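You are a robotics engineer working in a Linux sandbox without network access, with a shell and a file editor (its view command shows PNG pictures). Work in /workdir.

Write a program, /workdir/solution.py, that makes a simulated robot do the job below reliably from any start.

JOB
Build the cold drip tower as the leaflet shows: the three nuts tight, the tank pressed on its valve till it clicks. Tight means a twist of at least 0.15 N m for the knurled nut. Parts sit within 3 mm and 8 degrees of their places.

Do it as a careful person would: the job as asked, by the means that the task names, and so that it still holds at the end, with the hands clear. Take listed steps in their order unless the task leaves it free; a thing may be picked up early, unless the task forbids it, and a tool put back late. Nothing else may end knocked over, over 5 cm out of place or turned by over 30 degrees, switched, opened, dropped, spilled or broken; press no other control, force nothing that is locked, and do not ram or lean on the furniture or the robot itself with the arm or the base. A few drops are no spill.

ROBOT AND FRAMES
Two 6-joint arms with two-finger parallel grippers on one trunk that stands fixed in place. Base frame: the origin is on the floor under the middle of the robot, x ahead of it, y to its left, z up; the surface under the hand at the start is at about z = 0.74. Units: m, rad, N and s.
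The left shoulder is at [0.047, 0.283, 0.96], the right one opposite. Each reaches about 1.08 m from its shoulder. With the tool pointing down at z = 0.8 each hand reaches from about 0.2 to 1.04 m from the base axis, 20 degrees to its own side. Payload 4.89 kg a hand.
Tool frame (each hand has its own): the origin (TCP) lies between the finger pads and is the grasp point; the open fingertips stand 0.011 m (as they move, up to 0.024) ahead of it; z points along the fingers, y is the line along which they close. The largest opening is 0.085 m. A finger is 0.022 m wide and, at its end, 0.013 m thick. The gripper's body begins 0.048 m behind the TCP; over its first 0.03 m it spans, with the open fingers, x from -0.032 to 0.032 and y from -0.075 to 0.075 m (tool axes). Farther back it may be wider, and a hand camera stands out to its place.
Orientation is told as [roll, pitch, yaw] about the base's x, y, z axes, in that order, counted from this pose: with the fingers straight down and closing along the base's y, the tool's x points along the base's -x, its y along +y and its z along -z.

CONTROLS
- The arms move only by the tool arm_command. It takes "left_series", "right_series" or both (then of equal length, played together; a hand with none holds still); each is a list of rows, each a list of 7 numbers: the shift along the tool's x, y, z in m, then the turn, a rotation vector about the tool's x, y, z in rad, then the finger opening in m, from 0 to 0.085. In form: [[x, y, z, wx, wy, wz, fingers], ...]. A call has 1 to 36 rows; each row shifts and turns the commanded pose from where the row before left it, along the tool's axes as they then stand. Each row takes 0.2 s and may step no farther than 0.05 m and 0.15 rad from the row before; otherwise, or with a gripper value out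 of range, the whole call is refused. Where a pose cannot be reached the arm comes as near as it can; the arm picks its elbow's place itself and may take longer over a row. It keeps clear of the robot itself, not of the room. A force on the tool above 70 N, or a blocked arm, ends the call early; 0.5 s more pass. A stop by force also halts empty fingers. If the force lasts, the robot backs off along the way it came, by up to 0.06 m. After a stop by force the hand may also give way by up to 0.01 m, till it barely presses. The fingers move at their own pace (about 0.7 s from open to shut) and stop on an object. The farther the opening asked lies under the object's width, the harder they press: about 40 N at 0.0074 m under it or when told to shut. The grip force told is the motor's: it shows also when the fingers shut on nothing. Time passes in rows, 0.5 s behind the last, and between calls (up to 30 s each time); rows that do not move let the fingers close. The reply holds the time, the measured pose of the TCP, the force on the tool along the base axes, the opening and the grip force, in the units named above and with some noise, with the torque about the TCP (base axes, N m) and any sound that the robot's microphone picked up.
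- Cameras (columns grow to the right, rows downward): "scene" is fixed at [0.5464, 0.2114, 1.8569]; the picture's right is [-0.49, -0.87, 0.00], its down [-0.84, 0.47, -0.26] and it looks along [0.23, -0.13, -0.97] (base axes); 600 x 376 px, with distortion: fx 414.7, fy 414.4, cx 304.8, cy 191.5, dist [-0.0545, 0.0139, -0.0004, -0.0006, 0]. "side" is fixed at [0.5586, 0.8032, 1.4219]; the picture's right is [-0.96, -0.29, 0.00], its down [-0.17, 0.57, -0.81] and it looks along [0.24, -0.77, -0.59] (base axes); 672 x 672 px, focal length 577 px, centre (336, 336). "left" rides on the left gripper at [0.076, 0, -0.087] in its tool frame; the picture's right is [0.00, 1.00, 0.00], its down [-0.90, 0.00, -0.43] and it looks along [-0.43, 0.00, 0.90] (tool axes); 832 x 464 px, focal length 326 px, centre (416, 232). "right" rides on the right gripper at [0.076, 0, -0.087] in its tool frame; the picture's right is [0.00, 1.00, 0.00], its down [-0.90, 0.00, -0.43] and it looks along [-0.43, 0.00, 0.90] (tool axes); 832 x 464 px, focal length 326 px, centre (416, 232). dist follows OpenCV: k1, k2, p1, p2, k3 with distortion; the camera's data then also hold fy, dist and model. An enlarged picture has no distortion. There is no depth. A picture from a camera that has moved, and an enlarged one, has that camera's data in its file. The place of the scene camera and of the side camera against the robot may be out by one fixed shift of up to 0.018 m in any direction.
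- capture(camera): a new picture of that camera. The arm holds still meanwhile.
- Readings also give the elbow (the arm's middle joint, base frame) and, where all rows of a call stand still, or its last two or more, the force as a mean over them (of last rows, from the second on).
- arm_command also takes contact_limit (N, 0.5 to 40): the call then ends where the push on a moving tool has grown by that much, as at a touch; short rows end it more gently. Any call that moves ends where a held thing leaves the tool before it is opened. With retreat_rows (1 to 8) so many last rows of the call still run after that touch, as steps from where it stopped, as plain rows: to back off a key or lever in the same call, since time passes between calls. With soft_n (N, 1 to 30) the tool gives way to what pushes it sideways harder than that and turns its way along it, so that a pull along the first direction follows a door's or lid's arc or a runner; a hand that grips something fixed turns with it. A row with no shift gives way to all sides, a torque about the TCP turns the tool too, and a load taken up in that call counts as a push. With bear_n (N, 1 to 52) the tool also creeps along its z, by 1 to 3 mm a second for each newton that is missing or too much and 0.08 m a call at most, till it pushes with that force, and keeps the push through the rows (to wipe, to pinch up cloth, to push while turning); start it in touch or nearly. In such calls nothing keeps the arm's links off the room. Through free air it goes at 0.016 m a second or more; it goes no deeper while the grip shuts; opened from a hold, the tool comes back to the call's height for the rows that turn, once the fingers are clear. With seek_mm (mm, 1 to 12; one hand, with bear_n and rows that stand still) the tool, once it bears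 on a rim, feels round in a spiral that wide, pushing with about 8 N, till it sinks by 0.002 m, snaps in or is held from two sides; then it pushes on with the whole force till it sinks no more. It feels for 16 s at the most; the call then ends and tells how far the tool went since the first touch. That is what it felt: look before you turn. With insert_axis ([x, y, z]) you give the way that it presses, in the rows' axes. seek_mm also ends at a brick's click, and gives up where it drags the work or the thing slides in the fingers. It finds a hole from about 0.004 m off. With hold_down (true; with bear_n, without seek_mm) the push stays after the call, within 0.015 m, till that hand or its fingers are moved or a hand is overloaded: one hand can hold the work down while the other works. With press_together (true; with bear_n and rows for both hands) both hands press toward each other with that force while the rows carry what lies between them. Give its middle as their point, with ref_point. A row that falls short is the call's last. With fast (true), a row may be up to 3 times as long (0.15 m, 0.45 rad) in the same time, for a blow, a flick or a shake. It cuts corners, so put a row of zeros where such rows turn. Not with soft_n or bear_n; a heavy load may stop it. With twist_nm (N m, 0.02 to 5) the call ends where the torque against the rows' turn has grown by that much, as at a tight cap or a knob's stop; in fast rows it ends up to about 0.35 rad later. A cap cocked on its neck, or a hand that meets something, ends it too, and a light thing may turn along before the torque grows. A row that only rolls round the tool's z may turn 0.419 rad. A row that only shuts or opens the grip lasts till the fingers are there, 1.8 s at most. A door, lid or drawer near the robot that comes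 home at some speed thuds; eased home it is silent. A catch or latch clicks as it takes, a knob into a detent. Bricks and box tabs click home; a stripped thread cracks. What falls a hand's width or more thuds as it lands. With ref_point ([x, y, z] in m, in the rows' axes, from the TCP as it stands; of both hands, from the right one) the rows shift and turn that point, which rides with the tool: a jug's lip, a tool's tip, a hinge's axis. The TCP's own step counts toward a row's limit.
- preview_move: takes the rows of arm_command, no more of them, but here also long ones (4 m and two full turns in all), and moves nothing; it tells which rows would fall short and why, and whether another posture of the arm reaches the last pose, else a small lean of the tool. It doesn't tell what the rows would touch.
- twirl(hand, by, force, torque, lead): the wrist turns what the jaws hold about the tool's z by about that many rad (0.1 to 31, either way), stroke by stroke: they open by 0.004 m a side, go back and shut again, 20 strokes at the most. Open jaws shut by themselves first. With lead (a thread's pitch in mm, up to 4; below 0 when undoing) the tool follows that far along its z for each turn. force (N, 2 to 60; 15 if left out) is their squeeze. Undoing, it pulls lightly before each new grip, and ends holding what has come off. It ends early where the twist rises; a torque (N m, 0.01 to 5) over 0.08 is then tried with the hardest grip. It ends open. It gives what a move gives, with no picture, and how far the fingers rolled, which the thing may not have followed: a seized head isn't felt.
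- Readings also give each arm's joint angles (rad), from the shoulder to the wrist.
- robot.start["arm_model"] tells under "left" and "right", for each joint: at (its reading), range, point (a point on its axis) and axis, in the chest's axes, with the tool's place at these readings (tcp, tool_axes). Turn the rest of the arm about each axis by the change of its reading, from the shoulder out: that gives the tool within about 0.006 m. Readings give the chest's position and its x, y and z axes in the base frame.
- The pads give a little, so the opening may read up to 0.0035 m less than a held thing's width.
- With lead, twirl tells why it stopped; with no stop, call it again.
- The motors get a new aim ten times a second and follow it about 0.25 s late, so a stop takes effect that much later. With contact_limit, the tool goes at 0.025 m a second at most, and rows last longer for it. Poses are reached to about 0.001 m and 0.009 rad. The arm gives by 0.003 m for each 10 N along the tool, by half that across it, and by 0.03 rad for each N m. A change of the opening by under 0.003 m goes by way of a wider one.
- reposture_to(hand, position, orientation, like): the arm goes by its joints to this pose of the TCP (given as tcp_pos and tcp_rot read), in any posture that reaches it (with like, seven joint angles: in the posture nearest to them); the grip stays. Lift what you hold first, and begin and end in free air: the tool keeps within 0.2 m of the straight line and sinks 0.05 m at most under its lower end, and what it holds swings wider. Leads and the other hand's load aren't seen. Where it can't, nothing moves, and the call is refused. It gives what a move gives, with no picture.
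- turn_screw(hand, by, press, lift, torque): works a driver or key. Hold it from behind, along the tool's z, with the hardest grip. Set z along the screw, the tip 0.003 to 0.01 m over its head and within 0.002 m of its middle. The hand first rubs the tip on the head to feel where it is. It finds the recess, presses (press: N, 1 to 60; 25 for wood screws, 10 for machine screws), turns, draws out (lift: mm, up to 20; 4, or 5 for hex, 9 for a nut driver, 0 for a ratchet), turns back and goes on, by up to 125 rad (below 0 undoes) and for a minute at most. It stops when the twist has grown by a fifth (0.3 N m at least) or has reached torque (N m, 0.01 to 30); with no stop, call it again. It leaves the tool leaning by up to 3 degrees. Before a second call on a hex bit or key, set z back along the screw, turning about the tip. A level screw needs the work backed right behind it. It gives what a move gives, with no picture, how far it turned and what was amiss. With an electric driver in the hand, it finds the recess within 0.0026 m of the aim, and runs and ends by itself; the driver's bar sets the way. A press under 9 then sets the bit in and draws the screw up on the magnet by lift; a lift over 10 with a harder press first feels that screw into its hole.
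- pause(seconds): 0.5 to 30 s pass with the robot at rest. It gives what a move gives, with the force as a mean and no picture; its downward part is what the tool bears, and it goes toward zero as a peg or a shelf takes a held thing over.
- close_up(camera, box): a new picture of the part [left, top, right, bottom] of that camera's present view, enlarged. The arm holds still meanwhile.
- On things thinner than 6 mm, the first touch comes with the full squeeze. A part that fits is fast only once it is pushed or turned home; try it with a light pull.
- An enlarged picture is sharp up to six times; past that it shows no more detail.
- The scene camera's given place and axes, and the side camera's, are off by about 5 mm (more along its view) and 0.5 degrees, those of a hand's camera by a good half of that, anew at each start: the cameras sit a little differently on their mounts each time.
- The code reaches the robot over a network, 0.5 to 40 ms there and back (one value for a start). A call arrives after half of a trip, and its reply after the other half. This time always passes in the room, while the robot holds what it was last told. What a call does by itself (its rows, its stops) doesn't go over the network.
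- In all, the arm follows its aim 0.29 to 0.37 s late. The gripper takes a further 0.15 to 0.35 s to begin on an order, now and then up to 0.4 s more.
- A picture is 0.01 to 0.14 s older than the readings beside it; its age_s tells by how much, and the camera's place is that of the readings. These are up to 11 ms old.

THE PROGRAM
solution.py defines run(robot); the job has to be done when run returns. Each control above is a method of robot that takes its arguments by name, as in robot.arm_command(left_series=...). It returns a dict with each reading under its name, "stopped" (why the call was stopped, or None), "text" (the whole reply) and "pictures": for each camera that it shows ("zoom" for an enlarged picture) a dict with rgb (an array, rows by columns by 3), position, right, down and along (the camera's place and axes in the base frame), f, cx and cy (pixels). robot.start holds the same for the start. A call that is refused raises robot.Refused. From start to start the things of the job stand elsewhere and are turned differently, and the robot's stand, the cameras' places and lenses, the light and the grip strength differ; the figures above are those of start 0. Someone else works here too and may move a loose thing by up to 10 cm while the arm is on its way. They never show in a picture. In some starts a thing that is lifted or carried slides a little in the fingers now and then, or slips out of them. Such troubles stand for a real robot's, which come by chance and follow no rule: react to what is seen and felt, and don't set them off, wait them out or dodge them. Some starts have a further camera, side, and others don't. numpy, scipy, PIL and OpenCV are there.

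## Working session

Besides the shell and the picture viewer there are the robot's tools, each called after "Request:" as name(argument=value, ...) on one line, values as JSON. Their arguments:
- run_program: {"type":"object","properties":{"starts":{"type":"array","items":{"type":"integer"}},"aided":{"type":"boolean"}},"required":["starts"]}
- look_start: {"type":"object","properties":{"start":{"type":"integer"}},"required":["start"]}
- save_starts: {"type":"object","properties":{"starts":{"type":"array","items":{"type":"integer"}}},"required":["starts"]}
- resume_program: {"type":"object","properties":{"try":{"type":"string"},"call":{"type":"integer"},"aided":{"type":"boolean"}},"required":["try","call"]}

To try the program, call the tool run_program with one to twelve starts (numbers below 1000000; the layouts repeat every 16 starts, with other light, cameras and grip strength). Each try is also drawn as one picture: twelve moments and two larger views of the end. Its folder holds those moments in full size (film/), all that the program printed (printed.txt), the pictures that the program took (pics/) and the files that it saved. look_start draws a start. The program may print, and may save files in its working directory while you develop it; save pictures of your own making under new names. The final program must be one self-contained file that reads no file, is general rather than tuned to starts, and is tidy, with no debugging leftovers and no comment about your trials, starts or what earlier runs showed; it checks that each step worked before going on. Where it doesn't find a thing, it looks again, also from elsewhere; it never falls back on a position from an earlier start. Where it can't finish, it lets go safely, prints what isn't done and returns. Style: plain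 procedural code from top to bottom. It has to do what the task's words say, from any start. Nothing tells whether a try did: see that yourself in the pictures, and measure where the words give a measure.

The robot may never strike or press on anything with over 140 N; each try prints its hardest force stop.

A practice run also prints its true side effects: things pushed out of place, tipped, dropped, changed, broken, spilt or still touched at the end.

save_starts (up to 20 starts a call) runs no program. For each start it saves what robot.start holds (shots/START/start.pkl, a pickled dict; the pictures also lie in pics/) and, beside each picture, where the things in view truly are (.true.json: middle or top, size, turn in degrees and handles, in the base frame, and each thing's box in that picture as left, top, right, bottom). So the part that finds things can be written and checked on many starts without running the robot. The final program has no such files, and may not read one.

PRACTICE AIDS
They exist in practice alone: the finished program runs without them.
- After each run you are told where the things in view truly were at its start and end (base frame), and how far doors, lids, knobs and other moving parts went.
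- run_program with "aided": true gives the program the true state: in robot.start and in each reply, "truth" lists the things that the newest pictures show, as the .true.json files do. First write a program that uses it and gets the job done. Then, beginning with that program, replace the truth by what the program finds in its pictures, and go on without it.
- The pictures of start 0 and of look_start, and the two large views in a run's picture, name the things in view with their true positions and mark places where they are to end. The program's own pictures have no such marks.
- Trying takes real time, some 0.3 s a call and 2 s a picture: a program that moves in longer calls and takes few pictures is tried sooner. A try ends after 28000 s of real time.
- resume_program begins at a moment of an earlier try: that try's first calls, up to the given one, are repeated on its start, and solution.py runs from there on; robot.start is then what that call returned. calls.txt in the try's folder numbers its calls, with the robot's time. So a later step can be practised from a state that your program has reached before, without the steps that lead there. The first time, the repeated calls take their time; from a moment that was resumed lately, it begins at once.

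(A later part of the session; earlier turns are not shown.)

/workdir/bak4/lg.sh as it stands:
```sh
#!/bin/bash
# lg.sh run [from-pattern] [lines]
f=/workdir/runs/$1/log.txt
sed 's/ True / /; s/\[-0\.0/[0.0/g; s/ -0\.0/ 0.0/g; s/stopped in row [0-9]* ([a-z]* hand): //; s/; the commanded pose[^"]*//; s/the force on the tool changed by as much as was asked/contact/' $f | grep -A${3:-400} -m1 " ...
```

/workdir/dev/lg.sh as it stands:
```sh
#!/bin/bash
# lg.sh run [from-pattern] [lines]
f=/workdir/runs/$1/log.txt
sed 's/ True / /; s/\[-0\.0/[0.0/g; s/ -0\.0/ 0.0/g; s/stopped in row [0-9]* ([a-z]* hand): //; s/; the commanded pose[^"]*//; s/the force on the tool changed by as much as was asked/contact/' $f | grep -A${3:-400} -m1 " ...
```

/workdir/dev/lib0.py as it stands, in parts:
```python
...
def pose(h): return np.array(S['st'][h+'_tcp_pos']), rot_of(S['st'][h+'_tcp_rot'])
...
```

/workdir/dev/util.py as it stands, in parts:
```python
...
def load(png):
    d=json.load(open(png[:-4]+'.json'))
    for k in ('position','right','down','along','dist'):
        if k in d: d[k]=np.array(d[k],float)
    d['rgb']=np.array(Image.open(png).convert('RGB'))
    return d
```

Request:
run_program(starts=[193,195,196,197,199,200,201,202,204,205,206,207], aided=true)

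```text
start 193: the program ran to its end; ended at 946 s after 519 calls; force stops 0; side effects: none; picture: runs/030_start193/film.png
truly, at the start (base frame, m): tower base middle [0.842, 0.03, 0.757], turned 147.0 degrees; dark leg middle [0.928, -0.135, 0.807], turned -90.0 degrees; pale leg middle [0.866, -0.135, 0.798], turned -90.0 degrees; dark leg middle [0.928, -0.215, 0.807], turned -90.0 degrees; pale leg middle [0.866, -0.215, 0.798], turned -90.0 degrees; dark leg middle [0.928, -0.295, 0.807], turned -90.0 degrees; pale leg middle [0.866, -0.295, 0.798], turned -90.0 degrees; dark deck middle [0.875, 0.38, 0.766], turned -90.0 degrees; pale deck middle [0.725, 0.38, 0.766], turned -90.0 degrees; coffee carafe middle [1.026, -0.245, 0.778], turned -41.0 degrees; filter cup middle [0.669, -0.299, 0.778], turned 75.0 degrees; filter sieve middle [0.61, -0.095, 0.767], turned 139.0 degrees; shower plate middle [0.803, 0.19, 0.751], turned 149.0 degrees; drip valve middle [0.984, 0.01, 0.761], turned -30.0 degrees; tank lid middle [0.779, -0.304, 0.756], turned 7.0 degrees; knurled nut middle [0.971, 0.287, 0.75], turned 44.0 degrees
truly, at the end (base frame, m): tower base middle [0.751, -0.005, 0.757], turned -90.0 degrees; dark leg middle [0.792, -0.005, 0.822], turned -90.0 degrees; pale leg middle [0.791, -0.005, 0.924], turned 180.0 degrees; dark leg middle [0.716, 0.047, 0.822], turned -90.0 degrees; pale leg middle [0.866, -0.215, 0.798], turned -90.0 degrees; dark leg middle [0.716, -0.057, 0.822], turned -90.0 degrees; pale leg middle [0.866, -0.295, 0.798], turned -90.0 degrees; dark deck middle [0.752, -0.004, 0.865], turned -90.0 degrees; pale deck middle [0.725, 0.38, 0.766], turned -90.0 degrees; coffee carafe middle [0.736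, -0.005, 0.798], turned -27.0 degrees; filter cup middle [0.735, -0.004, 0.878], turned 90.0 degrees; filter sieve middle [0.734, -0.005, 0.876], turned 140.0 degrees; shower plate middle [0.734, -0.004, 0.916], turned 120.0 degrees; drip valve middle [0.984, 0.01, 0.761], turned -30.0 degrees; tank lid middle [0.779, -0.304, 0.756], turned 7.0 degrees; knurled nut middle [0.971, 0.287, 0.75], turned 44.0 degrees
The base is in place.
The carafe is in place.
The dark leg is in place.
The dark leg is in place.
The dark leg is in place.
The dark deck is in place.
The cup is in place.
The sieve is in place.
The plate is in place.
Stopped: the pale leg is nowhere to be seen. Not in place: pale deck, pale leg, pale leg, pale leg, tank, lid, valve, nut, nut, nut

start 195: the program ran to its end; ended at 801 s after 462 calls; force stops 0; side effects: none; picture: runs/030_start195/film.png
truly, at the start (base frame, m): tower base middle [0.842, 0.006, 0.757], turned 160.0 degrees; dark leg middle [0.928, -0.185, 0.807], turned -90.0 degrees; pale leg middle [0.866, -0.185, 0.798], turned -90.0 degrees; dark leg middle [0.928, -0.265, 0.807], turned -90.0 degrees; pale leg middle [0.866, -0.265, 0.798], turned -90.0 degrees; dark leg middle [0.928, -0.345, 0.807], turned -90.0 degrees; pale leg middle [0.866, -0.345, 0.798], turned -90.0 degrees; dark deck middle [0.875, 0.33, 0.766], turned -90.0 degrees; pale deck middle [0.725, 0.33, 0.766], turned -90.0 degrees; coffee carafe middle [0.774, -0.285, 0.783], turned 19.0 degrees; filter cup middle [1.032, -0.421, 0.773], turned 152.0 degrees; filter sieve middle [0.788, -0.505, 0.767], turned 34.0 degrees; shower plate middle [0.738, 0.207, 0.756], turned 127.0 degrees; drip valve middle [0.682, -0.006, 0.761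], turned -151.0 degrees; tank lid middle [0.641, -0.429, 0.751], turned -149.0 degrees; knurled nut middle [0.798, 0.142, 0.748], turned -89.0 degrees
truly, at the end (base frame, m): tower base middle [0.787, 0.069, 0.757], turned -90.0 degrees; dark leg middle [0.827, 0.069, 0.822], turned -90.0 degrees; pale leg middle [0.827, 0.069, 0.923], turned -90.0 degrees; dark leg middle [0.751, 0.121, 0.822], turned -90.0 degrees; pale leg middle [0.751, 0.121, 0.923], turned -89.0 degrees; dark leg middle [0.752, 0.017, 0.822], turned -90.0 degrees; pale leg middle [0.752, 0.018, 0.924], turned -91.0 degrees; dark deck middle [0.789, 0.069, 0.865], turned -90.0 degrees; pale deck middle [0.725, 0.33, 0.766], turned -90.0 degrees; coffee carafe middle [0.772, 0.068, 0.798], turned 49.0 degrees; filter cup middle [0.771, 0.069, 0.878], turned 137.0 degrees; filter sieve middle [0.772, 0.069, 0.876], turned 76.0 degrees; shower plate middle [0.77, 0.07, 0.917], turned 141.0 degrees; drip valve middle [0.682, -0.006, 0.761], turned -151.0 degrees; tank lid middle [0.641, -0.429, 0.751], turned -149.0 degrees; knurled nut middle [0.725, -0.197, 0.753], turned -156.0 degrees
The base is in place.
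The carafe is in place.
The dark leg is in place.
The dark leg is in place.
The dark leg is in place.
The dark deck is in place.
The cup is in place.
The sieve is in place.
The plate is in place.
The pale leg is in place.
The pale leg is in place.
Stopped: the pale leg is nowhere to be seen. Not in place: pale deck, pale leg, tank, lid, valve, nut, nut, nut

start 196: the program ran to its end; ended at 959 s after 698 calls; force stops 0; side effects: none; picture: runs/030_start196/film.png
truly, at the start (base frame, m): tower base middle [0.791, 0.033, 0.757], turned -102.0 degrees; dark leg middle [0.928, -0.135, 0.807], turned -90.0 degrees; pale leg middle [0.866, -0.135, 0.798], turned -90.0 degrees; dark leg middle [0.928, -0.215, 0.807], turned -90.0 degrees; pale leg middle [0.866, -0.215, 0.798], turned -90.0 degrees; dark leg middle [0.928, -0.295, 0.807], turned -90.0 degrees; pale leg middle [0.866, -0.295, 0.798], turned -90.0 degrees; dark deck middle [0.875, 0.38, 0.766], turned -90.0 degrees; pale deck middle [0.725, 0.38, 0.766], turned -90.0 degrees; coffee carafe middle [0.86, -0.406, 0.778], turned -137.0 degrees; filter cup middle [1.064, -0.23, 0.773], turned 157.0 degrees; filter sieve middle [0.676, -0.302, 0.772], turned -152.0 degrees; shower plate middle [0.929, 0.182, 0.751], turned -67.0 degrees; drip valve middle [0.656, -0.026, 0.761], turned 44.0 degrees; tank lid middle [0.758, -0.434, 0.751], turned 83.0 degrees; knurled nut middle [1.001, 0.019, 0.748], turned -5.0 degrees
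truly, at the end (base frame, m): tower base middle [0.81, 0.127, 0.757], turned -90.0 degrees; dark leg middle [0.851, 0.127, 0.822], turned -90.0 degrees; pale leg middle [0.866, -0.133, 0.798], turned -90.0 degrees; dark leg middle [0.775, 0.179, 0.822], turned -90.0 degrees; pale leg middle [0.866, -0.213, 0.798], turned -90.0 degrees; dark leg middle [0.775, 0.075, 0.822], turned -90.0 degrees; pale leg middle [0.865, -0.293, 0.798], turned -90.0 degrees; dark deck middle [0.831, 0.037, 0.762], turned -135.0 degrees; pale deck middle [0.725, 0.38, 0.766], turned -90.0 degrees; coffee carafe middle [0.795, 0.128, 0.798], turned -88.0 degrees; filter cup middle [1.064, -0.23, 0.773], turned 157.0 degrees; filter sieve middle [0.675, -0.299, 0.772], turned -152.0 degrees; shower plate middle [0.929, 0.182, 0.751], turned -67.0 degrees; drip valve middle [0.656, -0.026, 0.761], turned 44.0 degrees; tank lid middle [0.758, -0.434, 0.751], turned 83.0 degrees; knurled nut middle [1.001, 0.019, 0.748], turned -5.0 degrees
The base is in place.
The carafe is in place.
The dark leg is in place.
The dark leg is in place.
The dark leg is in place.
Stopped: the dark deck does not go into its place. Not in place: dark deck, pale deck, pale leg, pale leg, pale leg, cup, tank, lid, valve, nut, nut, nut, plate, sieve

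start 197: the program ran to its end; ended at 765 s after 448 calls; force stops 0; side effects: none; picture: runs/030_start197/film.png
truly, at the start (base frame, m): tower base middle [0.806, 0.043, 0.757], turned 76.0 degrees; dark leg middle [0.928, -0.185, 0.807], turned -90.0 degrees; pale leg middle [0.866, -0.185, 0.798], turned -90.0 degrees; dark leg middle [0.928, -0.265, 0.807], turned -90.0 degrees; pale leg middle [0.866, -0.265, 0.798], turned -90.0 degrees; dark leg middle [0.928, -0.345, 0.807], turned -90.0 degrees; pale leg middle [0.866, -0.345, 0.798], turned -90.0 degrees; dark deck middle [0.872, 0.324, 0.766], turned -91.0 degrees; pale deck middle [0.722, 0.328, 0.766], turned -91.0 degrees; coffee carafe middle [0.801, -0.272, 0.783], turned 42.0 degrees; filter cup middle [1.046, -0.247, 0.773], turned -84.0 degrees; filter sieve middle [0.895, -0.098, 0.767], turned -61.0 degrees; shower plate middle [0.668, 0.066, 0.751], turned -137.0 degrees; drip valve middle [0.642, -0.019, 0.761], turned 23.0 degrees; tank lid middle [0.703, -0.319, 0.756], turned -16.0 degrees; knurled nut middle [0.989, 0.026, 0.748], turned -112.0 degrees
truly, at the end (base frame, m): tower base middle [0.787, 0.069, 0.757], turned -90.0 degrees; dark leg middle [0.828, 0.069, 0.822], turned -89.0 degrees; pale leg middle [0.798, 0.061, 0.924], turned -88.0 degrees; dark leg middle [0.752, 0.121, 0.822], turned -90.0 degrees; pale leg middle [0.866, -0.265, 0.798], turned -90.0 degrees; dark leg middle [0.752, 0.017, 0.822], turned -90.0 degrees; pale leg middle [0.866, -0.345, 0.798], turned -90.0 degrees; dark deck middle [0.789, 0.069, 0.865], turned -90.0 degrees; pale deck middle [0.722, 0.328, 0.766], turned -91.0 degrees; coffee carafe middle [0.772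, 0.069, 0.798], turned 72.0 degrees; filter cup middle [0.771, 0.069, 0.878], turned -54.0 degrees; filter sieve middle [0.77, 0.069, 0.876], turned -63.0 degrees; shower plate middle [0.77, 0.069, 0.917], turned -143.0 degrees; drip valve middle [0.642, -0.019, 0.761], turned 23.0 degrees; tank lid middle [0.703, -0.319, 0.756], turned -16.0 degrees; knurled nut middle [0.989, 0.026, 0.748], turned -112.0 degrees
The base is in place.
The carafe is in place.
The dark leg is in place.
The dark leg is in place.
The dark leg is in place.
The dark deck is in place.
The cup is in place.
The sieve is in place.
The plate is in place.
Stopped: the pale leg is nowhere to be seen. Not in place: pale deck, pale leg, pale leg, pale leg, tank, lid, valve, nut, nut, nut

start 199: the program ran to its end; ended at 849 s after 448 calls; force stops 0; side effects: none; picture: runs/030_start199/film.png
truly, at the start (base frame, m): tower base middle [0.79, 0.099, 0.757], turned -110.0 degrees; dark leg middle [0.928, -0.085, 0.807], turned -90.0 degrees; pale leg middle [0.866, -0.085, 0.798], turned -90.0 degrees; dark leg middle [0.928, -0.165, 0.807], turned -90.0 degrees; pale leg middle [0.866, -0.165, 0.798], turned -90.0 degrees; dark leg middle [0.928, -0.245, 0.807], turned -90.0 degrees; pale leg middle [0.866, -0.245, 0.798], turned -90.0 degrees; dark deck middle [0.88, 0.437, 0.766], turned -88.0 degrees; pale deck middle [0.731, 0.433, 0.766], turned -88.0 degrees; coffee carafe middle [0.69, -0.155, 0.783], turned -69.0 degrees; filter cup middle [0.964, 0.026, 0.773], turned -50.0 degrees; filter sieve middle [0.792, -0.188, 0.772], turned 3.0 degrees; shower plate middle [0.786, 0.245, 0.751], turned 161.0 degrees; drip valve middle [0.672, -0.266, 0.766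], turned -5.0 degrees; tank lid middle [0.892, -0.394, 0.751], turned -111.0 degrees; knurled nut middle [0.966, 0.239, 0.748], turned 171.0 degrees
truly, at the end (base frame, m): tower base middle [0.751, 0.056, 0.757], turned -90.0 degrees; dark leg middle [0.792, 0.056, 0.822], turned -90.0 degrees; pale leg middle [0.792, 0.056, 0.923], turned -90.0 degrees; dark leg middle [0.715, 0.108, 0.822], turned -90.0 degrees; pale leg middle [0.866, -0.165, 0.798], turned -90.0 degrees; dark leg middle [0.716, 0.004, 0.822], turned -90.0 degrees; pale leg middle [0.866, -0.245, 0.798], turned -90.0 degrees; dark deck middle [0.752, 0.056, 0.865], turned -90.0 degrees; pale deck middle [0.731, 0.433, 0.766], turned -88.0 degrees; coffee carafe middle [0.735, 0.056, 0.798], turned -55.0 degrees; filter cup middle [0.735, 0.056, 0.878], turned -35.0 degrees; filter sieve middle [0.735, 0.056, 0.876], turned 21.0 degrees; shower plate middle [0.734, 0.055, 0.917], turned 147.0 degrees; drip valve middle [0.672, -0.266, 0.766], turned -5.0 degrees; tank lid middle [0.892, -0.394, 0.751], turned -111.0 degrees; knurled nut middle [0.874, 0.248, 0.748], turned -164.0 degrees
The base is in place.
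The carafe is in place.
The dark leg is in place.
The dark leg is in place.
The dark leg is in place.
The dark deck is in place.
The cup is in place.
The sieve is in place.
The plate is in place.
Stopped: the pale leg is nowhere to be seen. Not in place: pale deck, pale leg, pale leg, pale leg, tank, lid, valve, nut, nut, nut

start 200: the program ran to its end; ended at 740 s after 493 calls; force stops 0; side effects: none; picture: runs/030_start200/film.png
truly, at the start (base frame, m): tower base middle [0.811, 0.115, 0.757], turned -90.0 degrees; dark leg middle [0.928, -0.085, 0.807], turned -90.0 degrees; pale leg middle [0.866, -0.085, 0.798], turned -90.0 degrees; dark leg middle [0.928, -0.165, 0.807], turned -90.0 degrees; pale leg middle [0.866, -0.165, 0.798], turned -90.0 degrees; dark leg middle [0.928, -0.245, 0.807], turned -90.0 degrees; pale leg middle [0.866, -0.245, 0.798], turned -90.0 degrees; dark deck middle [0.875, 0.43, 0.766], turned -90.0 degrees; pale deck middle [0.725, 0.43, 0.766], turned -90.0 degrees; coffee carafe middle [0.953, -0.363, 0.778], turned -92.0 degrees; filter cup middle [0.752, -0.068, 0.778], turned 1.0 degrees; filter sieve middle [0.737, 0.002, 0.767], turned 152.0 degrees; shower plate middle [0.676, 0.207, 0.751], turned 60.0 degrees; drip valve middle [0.799, -0.002, 0.761], turned -147.0 degrees; tank lid middle [0.813, -0.331, 0.751], turned -79.0 degrees; knurled nut middle [0.928, 0.203, 0.748], turned 20.0 degrees
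truly, at the end (base frame, m): tower base middle [0.754, 0.177, 0.757], turned -88.0 degrees; dark leg middle [0.794, 0.178, 0.822], turned -89.0 degrees; pale leg middle [0.794, 0.178, 0.923], turned -89.0 degrees; dark leg middle [0.717, 0.228, 0.822], turned -89.0 degrees; pale leg middle [0.866, -0.165, 0.798], turned -90.0 degrees; dark leg middle [0.72, 0.124, 0.822], turned -89.0 degrees; pale leg middle [0.866, -0.245, 0.798], turned -90.0 degrees; dark deck middle [0.755, 0.177, 0.865], turned -88.0 degrees; pale deck middle [0.725, 0.43, 0.766], turned -90.0 degrees; coffee carafe middle [0.739, 0.176, 0.798], turned -64.0 degrees; filter cup middle [0.738, 0.177, 0.878], turned 17.0 degrees; filter sieve middle [0.737, 0.176, 0.876], turned 156.0 degrees; shower plate middle [0.738, 0.176, 0.916], turned 90.0 degrees; drip valve middle [0.799, -0.002, 0.761], turned -147.0 degrees; tank lid middle [0.813, -0.331, 0.751], turned -79.0 degrees; knurled nut middle [0.928, 0.203, 0.748], turned 20.0 degrees
The base is in place.
The carafe is in place.
The dark leg is in place.
The dark leg is in place.
The dark leg is in place.
The dark deck is in place.
The cup is in place.
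The sieve is in place.
The plate is in place.
Stopped: the pale leg does not go into its place. Not in place: pale deck, pale leg, pale leg, pale leg, tank, lid, valve, nut, nut, nut

start 201: the program ran to its end; ended at 793 s after 434 calls; force stops 0; side effects: none; picture: runs/030_start201/film.png
truly, at the start (base frame, m): tower base middle [0.811, 0.015, 0.757], turned -90.0 degrees; dark leg middle [0.928, -0.185, 0.807], turned -90.0 degrees; pale leg middle [0.866, -0.185, 0.798], turned -90.0 degrees; dark leg middle [0.928, -0.265, 0.807], turned -90.0 degrees; pale leg middle [0.866, -0.265, 0.798], turned -90.0 degrees; dark leg middle [0.928, -0.345, 0.807], turned -90.0 degrees; pale leg middle [0.866, -0.345, 0.798], turned -90.0 degrees; dark deck middle [0.859, 0.343, 0.766], turned -90.0 degrees; pale deck middle [0.709, 0.343, 0.766], turned -90.0 degrees; coffee carafe middle [1.071, -0.241, 0.778], turned 30.0 degrees; filter cup middle [0.959, 0.001, 0.773], turned -106.0 degrees; filter sieve middle [0.862, -0.108, 0.767], turned 126.0 degrees; shower plate middle [0.823, 0.134, 0.751], turned -96.0 degrees; drip valve middle [1.001, -0.441, 0.761], turned -141.0 degrees; tank lid middle [0.674, -0.041, 0.751], turned -129.0 degrees; knurled nut middle [0.723, 0.139, 0.748], turned -15.0 degrees
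truly, at the end (base frame, m): tower base middle [0.752, -0.016, 0.757], turned -90.0 degrees; dark leg middle [0.793, -0.016, 0.822], turned -90.0 degrees; pale leg middle [0.793, -0.016, 0.923], turned -90.0 degrees; dark leg middle [0.717, 0.036, 0.822], turned -90.0 degrees; pale leg middle [0.866, -0.265, 0.798], turned -90.0 degrees; dark leg middle [0.717, -0.068, 0.822], turned -90.0 degrees; pale leg middle [0.866, -0.345, 0.798], turned -90.0 degrees; dark deck middle [0.754, -0.016, 0.865], turned -90.0 degrees; pale deck middle [0.709, 0.343, 0.766], turned -90.0 degrees; coffee carafe middle [0.737, -0.016, 0.798], turned 16.0 degrees; filter cup middle [0.736, -0.016, 0.878], turned -135.0 degrees; filter sieve middle [0.736, -0.015, 0.876], turned 129.0 degrees; shower plate middle [0.735, -0.016, 0.916], turned -141.0 degrees; drip valve middle [1.001, -0.441, 0.761], turned -141.0 degrees; tank lid middle [0.724, -0.243, 0.756], turned -144.0 degrees; knurled nut middle [0.723, 0.139, 0.748], turned -15.0 degrees
The base is in place.
The carafe is in place.
The dark leg is in place.
The dark leg is in place.
The dark leg is in place.
The dark deck is in place.
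The cup is in place.
The sieve is in place.
The plate is in place.
Stopped: the pale leg is nowhere to be seen. Not in place: pale deck, pale leg, pale leg, pale leg, tank, lid, valve, nut, nut, nut

start 202: the program ran to its end; ended at 698 s after 454 calls; force stops 0; side effects: none; picture: runs/030_start202/film.png
truly, at the start (base frame, m): tower base middle [0.975, -0.002, 0.757], turned 13.0 degrees; dark leg middle [0.907, -0.178, 0.807], turned -90.0 degrees; pale leg middle [0.845, -0.177, 0.798], turned -90.0 degrees; dark leg middle [0.907, -0.258, 0.807], turned -90.0 degrees; pale leg middle [0.845, -0.257, 0.798], turned -90.0 degrees; dark leg middle [0.906, -0.338, 0.807], turned -90.0 degrees; pale leg middle [0.844, -0.337, 0.798], turned -90.0 degrees; dark deck middle [0.875, 0.33, 0.766], turned -90.0 degrees; pale deck middle [0.688, 0.108, 0.751], turned -92.0 degrees; coffee carafe middle [0.771, -0.49, 0.778], turned -16.0 degrees; filter cup middle [1.04, -0.3, 0.773], turned 50.0 degrees; filter sieve middle [0.752, -0.196, 0.772], turned 64.0 degrees; shower plate middle [0.661, -0.019, 0.751], turned -39.0 degrees; drip valve middle [0.892, -0.443, 0.761], turned -104.0 degrees; tank lid middle [0.668, -0.341, 0.756], turned -90.0 degrees; knurled nut middle [0.942, 0.13, 0.748], turned 133.0 degrees
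truly, at the end (base frame, m): tower base middle [0.711, -0.024, 0.757], turned -98.0 degrees; dark leg middle [0.751, -0.029, 0.822], turned -98.0 degrees; pale leg middle [0.735, -0.02, 0.88], turned -177.0 degrees; dark leg middle [0.683, 0.032, 0.822], turned -98.0 degrees; pale leg middle [0.845, -0.257, 0.798], turned -90.0 degrees; dark leg middle [0.669, -0.071, 0.822], turned -98.0 degrees; pale leg middle [0.844, -0.337, 0.798], turned -90.0 degrees; dark deck middle [0.713, -0.024, 0.865], turned -98.0 degrees; pale deck middle [0.67, -0.474, 0.745], turned -92.0 degrees; coffee carafe middle [0.695, -0.021, 0.798], turned 3.0 degrees; filter cup middle [0.696, -0.022, 0.878], turned 37.0 degrees; filter sieve middle [0.695, -0.023, 0.876], turned 85.0 degrees; shower plate middle [0.695, -0.022, 0.916], turned -47.0 degrees; drip valve middle [0.892, -0.443, 0.761], turned -104.0 degrees; tank lid middle [0.668, -0.341, 0.756], turned -90.0 degrees; knurled nut middle [0.942, 0.13, 0.748], turned 133.0 degrees
The base is in place.
The carafe is in place.
The dark leg is in place.
The dark leg is in place.
The dark leg is in place.
The dark deck is in place.
The cup is in place.
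The sieve is in place.
The plate is in place.
Stopped: the pale leg does not go into its place. Not in place: pale deck, pale leg, pale leg, pale leg, tank, lid, valve, nut, nut, nut

start 204: the program ran to its end; ended at 183 s after 96 calls; force stops 0; side effects: none; picture: runs/030_start204/film.png
truly, at the start (base frame, m): tower base middle [0.811, 0.015, 0.757], turned -90.0 degrees; dark leg middle [0.928, -0.185, 0.807], turned -90.0 degrees; pale leg middle [0.866, -0.185, 0.798], turned -90.0 degrees; dark leg middle [0.928, -0.265, 0.807], turned -90.0 degrees; pale leg middle [0.866, -0.265, 0.798], turned -90.0 degrees; dark leg middle [0.928, -0.345, 0.807], turned -90.0 degrees; pale leg middle [0.866, -0.345, 0.798], turned -90.0 degrees; dark deck middle [0.866, 0.333, 0.766], turned -92.0 degrees; pale deck middle [0.716, 0.338, 0.766], turned -92.0 degrees; coffee carafe middle [1.115, -0.379, 0.778], turned -117.0 degrees; filter cup middle [0.682, -0.061, 0.773], turned -37.0 degrees; filter sieve middle [0.897, -0.516, 0.767], turned -74.0 degrees; shower plate middle [0.68, 0.201, 0.756], turned -61.0 degrees; drip valve middle [0.962, 0.047, 0.761], turned -73.0 degrees; tank lid middle [0.772, -0.268, 0.756], turned -160.0 degrees; knurled nut middle [1.027, 0.065, 0.748], turned 31.0 degrees
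truly, at the end (base frame, m): tower base middle [0.764, -0.053, 0.757], turned -90.0 degrees; dark leg middle [0.928, -0.185, 0.807], turned -90.0 degrees; pale leg middle [0.866, -0.185, 0.798], turned -90.0 degrees; dark leg middle [0.928, -0.265, 0.807], turned -90.0 degrees; pale leg middle [0.866, -0.265, 0.798], turned -90.0 degrees; dark leg middle [0.928, -0.345, 0.807], turned -90.0 degrees; pale leg middle [0.866, -0.345, 0.798], turned -90.0 degrees; dark deck middle [0.866, 0.333, 0.766], turned -92.0 degrees; pale deck middle [0.716, 0.338, 0.766], turned -92.0 degrees; coffee carafe middle [1.115, -0.379, 0.778], turned -117.0 degrees; filter cup middle [0.725, -0.436, 0.773], turned -33.0 degrees; filter sieve middle [0.897, -0.516, 0.767], turned -74.0 degrees; shower plate middle [0.68, 0.201, 0.756], turned -61.0 degrees; drip valve middle [0.962, 0.047, 0.761], turned -73.0 degrees; tank lid middle [0.772, -0.268, 0.756], turned -160.0 degrees; knurled nut middle [1.027, 0.065, 0.748], turned 31.0 degrees
The base is in place.
Stopped: the carafe does not go into its place. Not in place: dark deck, pale deck, dark leg, dark leg, dark leg, pale leg, pale leg, pale leg, cup, carafe, tank, lid, valve, nut, nut, nut, plate, sieve

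start 205: the program ran to its end; ended at 751 s after 408 calls; force stops 0; side effects: none; picture: runs/030_start205/film.png
truly, at the start (base frame, m): tower base middle [0.679, 0.014, 0.757], turned 95.0 degrees; dark leg middle [0.928, -0.185, 0.807], turned -90.0 degrees; pale leg middle [0.866, -0.185, 0.798], turned -90.0 degrees; dark leg middle [0.928, -0.265, 0.807], turned -90.0 degrees; pale leg middle [0.866, -0.265, 0.798], turned -90.0 degrees; dark leg middle [0.928, -0.345, 0.807], turned -90.0 degrees; pale leg middle [0.866, -0.345, 0.798], turned -90.0 degrees; dark deck middle [0.875, 0.33, 0.766], turned -90.0 degrees; pale deck middle [0.725, 0.33, 0.766], turned -90.0 degrees; coffee carafe middle [0.929, -0.502, 0.778], turned 19.0 degrees; filter cup middle [0.819, 0.012, 0.773], turned 162.0 degrees; filter sieve middle [0.661, -0.449, 0.767], turned -167.0 degrees; shower plate middle [0.863, 0.095, 0.751], turned -89.0 degrees; drip valve middle [0.77, -0.458, 0.761], turned 161.0 degrees; tank lid middle [1.115, -0.306, 0.751], turned -101.0 degrees; knurled nut middle [0.845, -0.066, 0.748], turned 113.0 degrees
truly, at the end (base frame, m): tower base middle [0.704, -0.015, 0.757], turned -90.0 degrees; dark leg middle [0.744, -0.015, 0.822], turned -90.0 degrees; pale leg middle [0.744, -0.015, 0.923], turned -91.0 degrees; dark leg middle [0.668, 0.037, 0.822], turned -91.0 degrees; pale leg middle [0.866, -0.265, 0.798], turned -90.0 degrees; dark leg middle [0.669, -0.067, 0.822], turned -89.0 degrees; pale leg middle [0.866, -0.345, 0.798], turned -90.0 degrees; dark deck middle [0.706, -0.015, 0.865], turned -90.0 degrees; pale deck middle [0.725, 0.33, 0.766], turned -90.0 degrees; coffee carafe middle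 [0.689, -0.015, 0.798], turned 93.0 degrees; filter cup middle [0.689, -0.015, 0.878], turned 147.0 degrees; filter sieve middle [0.689, -0.015, 0.876], turned -138.0 degrees; shower plate middle [0.689, -0.016, 0.916], turned -105.0 degrees; drip valve middle [0.77, -0.458, 0.761], turned 161.0 degrees; tank lid middle [1.115, -0.306, 0.751], turned -101.0 degrees; knurled nut middle [0.845, -0.066, 0.748], turned 113.0 degrees
The base is in place.
The carafe is in place.
The dark leg is in place.
The dark leg is in place.
The dark leg is in place.
The dark deck is in place.
The cup is in place.
The sieve is in place.
The plate is in place.
Stopped: the pale leg is nowhere to be seen. Not in place: pale deck, pale leg, pale leg, pale leg, tank, lid, valve, nut, nut, nut

start 206: the program ran to its end; ended at 699 s after 483 calls; force stops 0; side effects: none; picture: runs/030_start206/film.png
truly, at the start (base frame, m): tower base middle [0.815, 0.025, 0.757], turned -99.0 degrees; dark leg middle [0.928, -0.185, 0.807], turned -90.0 degrees; pale leg middle [0.866, -0.185, 0.798], turned -90.0 degrees; dark leg middle [0.928, -0.265, 0.807], turned -90.0 degrees; pale leg middle [0.866, -0.265, 0.798], turned -90.0 degrees; dark leg middle [0.928, -0.345, 0.807], turned -90.0 degrees; pale leg middle [0.866, -0.345, 0.798], turned -90.0 degrees; dark deck middle [0.875, 0.33, 0.766], turned -90.0 degrees; pale deck middle [0.725, 0.33, 0.766], turned -90.0 degrees; coffee carafe middle [0.673, -0.063, 0.778], turned -114.0 degrees; filter cup middle [0.977, -0.039, 0.773], turned -173.0 degrees; filter sieve middle [0.62, -0.338, 0.767], turned 172.0 degrees; shower plate middle [0.672, 0.106, 0.751], turned -6.0 degrees; drip valve middle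 [0.79, -0.449, 0.761], turned -57.0 degrees; tank lid middle [0.744, -0.259, 0.756], turned -87.0 degrees; knurled nut middle [0.634, 0.037, 0.748], turned -97.0 degrees
truly, at the end (base frame, m): tower base middle [0.775, 0.044, 0.757], turned -91.0 degrees; dark leg middle [0.816, 0.043, 0.822], turned -91.0 degrees; pale leg middle [0.663, -0.196, 0.798], turned -29.0 degrees; dark leg middle [0.74, 0.096, 0.822], turned -91.0 degrees; pale leg middle [0.866, -0.265, 0.798], turned -90.0 degrees; dark leg middle [0.739, -0.008, 0.822], turned -91.0 degrees; pale leg middle [0.866, -0.345, 0.798], turned -90.0 degrees; dark deck middle [0.776, 0.044, 0.865], turned -91.0 degrees; pale deck middle [0.725, 0.33, 0.766], turned -90.0 degrees; coffee carafe middle [0.76, 0.044, 0.798], turned -100.0 degrees; filter cup middle [0.759, 0.044, 0.878], turned -159.0 degrees; filter sieve middle [0.758, 0.044, 0.876], turned -160.0 degrees; shower plate middle [0.758, 0.044, 0.916], turned 37.0 degrees; drip valve middle [0.79, -0.449, 0.761], turned -57.0 degrees; tank lid middle [0.744, -0.259, 0.756], turned -87.0 degrees; knurled nut middle [0.634, 0.037, 0.748], turned -97.0 degrees
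The base is in place.
The carafe is in place.
The dark leg is in place.
The dark leg is in place.
The dark leg is in place.
The dark deck is in place.
The cup is in place.
The sieve is in place.
The plate is in place.
Stopped: the pale leg does not go into its place. Not in place: pale deck, pale leg, pale leg, pale leg, tank, lid, valve, nut, nut, nut

start 207: the program ran to its end; ended at 574 s after 341 calls; force stops 0; side effects: none; picture: runs/030_start207/film.png
truly, at the start (base frame, m): tower base middle [0.842, 0.02, 0.757], turned -89.0 degrees; dark leg middle [0.928, -0.185, 0.807], turned -90.0 degrees; pale leg middle [0.866, -0.185, 0.798], turned -90.0 degrees; dark leg middle [0.928, -0.265, 0.807], turned -90.0 degrees; pale leg middle [0.866, -0.265, 0.798], turned -90.0 degrees; dark leg middle [0.928, -0.345, 0.807], turned -90.0 degrees; pale leg middle [0.866, -0.345, 0.798], turned -90.0 degrees; dark deck middle [0.864, 0.34, 0.766], turned -88.0 degrees; pale deck middle [0.714, 0.333, 0.766], turned -88.0 degrees; coffee carafe middle [1.0, -0.505, 0.778], turned -98.0 degrees; filter cup middle [0.681, -0.311, 0.778], turned -138.0 degrees; filter sieve middle [0.706, -0.451, 0.767], turned 97.0 degrees; shower plate middle [0.652, -0.011, 0.751], turned -68.0 degrees; drip valve middle [0.681, -0.08, 0.761], turned 33.0 degrees; tank lid middle [0.867, -0.472, 0.751], turned -20.0 degrees; knurled nut middle [0.72, 0.022, 0.748], turned -92.0 degrees
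truly, at the end (base frame, m): tower base middle [0.788, 0.08, 0.757], turned -90.0 degrees; dark leg middle [0.829, 0.08, 0.822], turned -90.0 degrees; pale leg middle [1.046, -0.14, 0.75], turned 41.0 degrees; dark leg middle [0.753, 0.132, 0.822], turned -90.0 degrees; pale leg middle [0.866, -0.265, 0.798], turned -90.0 degrees; dark leg middle [0.752, 0.028, 0.822], turned -90.0 degrees; pale leg middle [0.866, -0.345, 0.798], turned -90.0 degrees; dark deck middle [0.79, 0.081, 0.865], turned -90.0 degrees; pale deck middle [0.714, 0.333, 0.766], turned -88.0 degrees; coffee carafe middle [0.772, 0.079, 0.798], turned -23.0 degrees; filter cup middle [0.773, 0.081, 0.878], turned -109.0 degrees; filter sieve middle [0.774, 0.08, 0.876], turned 146.0 degrees; shower plate middle [0.772, 0.081, 0.916], turned -54.0 degrees; drip valve middle [0.681, -0.08, 0.761], turned 33.0 degrees; tank lid middle [0.867, -0.472, 0.751], turned -20.0 degrees; knurled nut middle [0.725, -0.196, 0.753], turned -98.0 degrees
The base is in place.
The carafe is in place.
The dark leg is in place.
The dark leg is in place.
The dark leg is in place.
The dark deck is in place.
The cup is in place.
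The sieve is in place.
The plate is in place.
Stopped: the pale leg does not go into its place. Not in place: pale deck, pale leg, pale leg, pale leg, tank, lid, valve, nut, nut, nut
```

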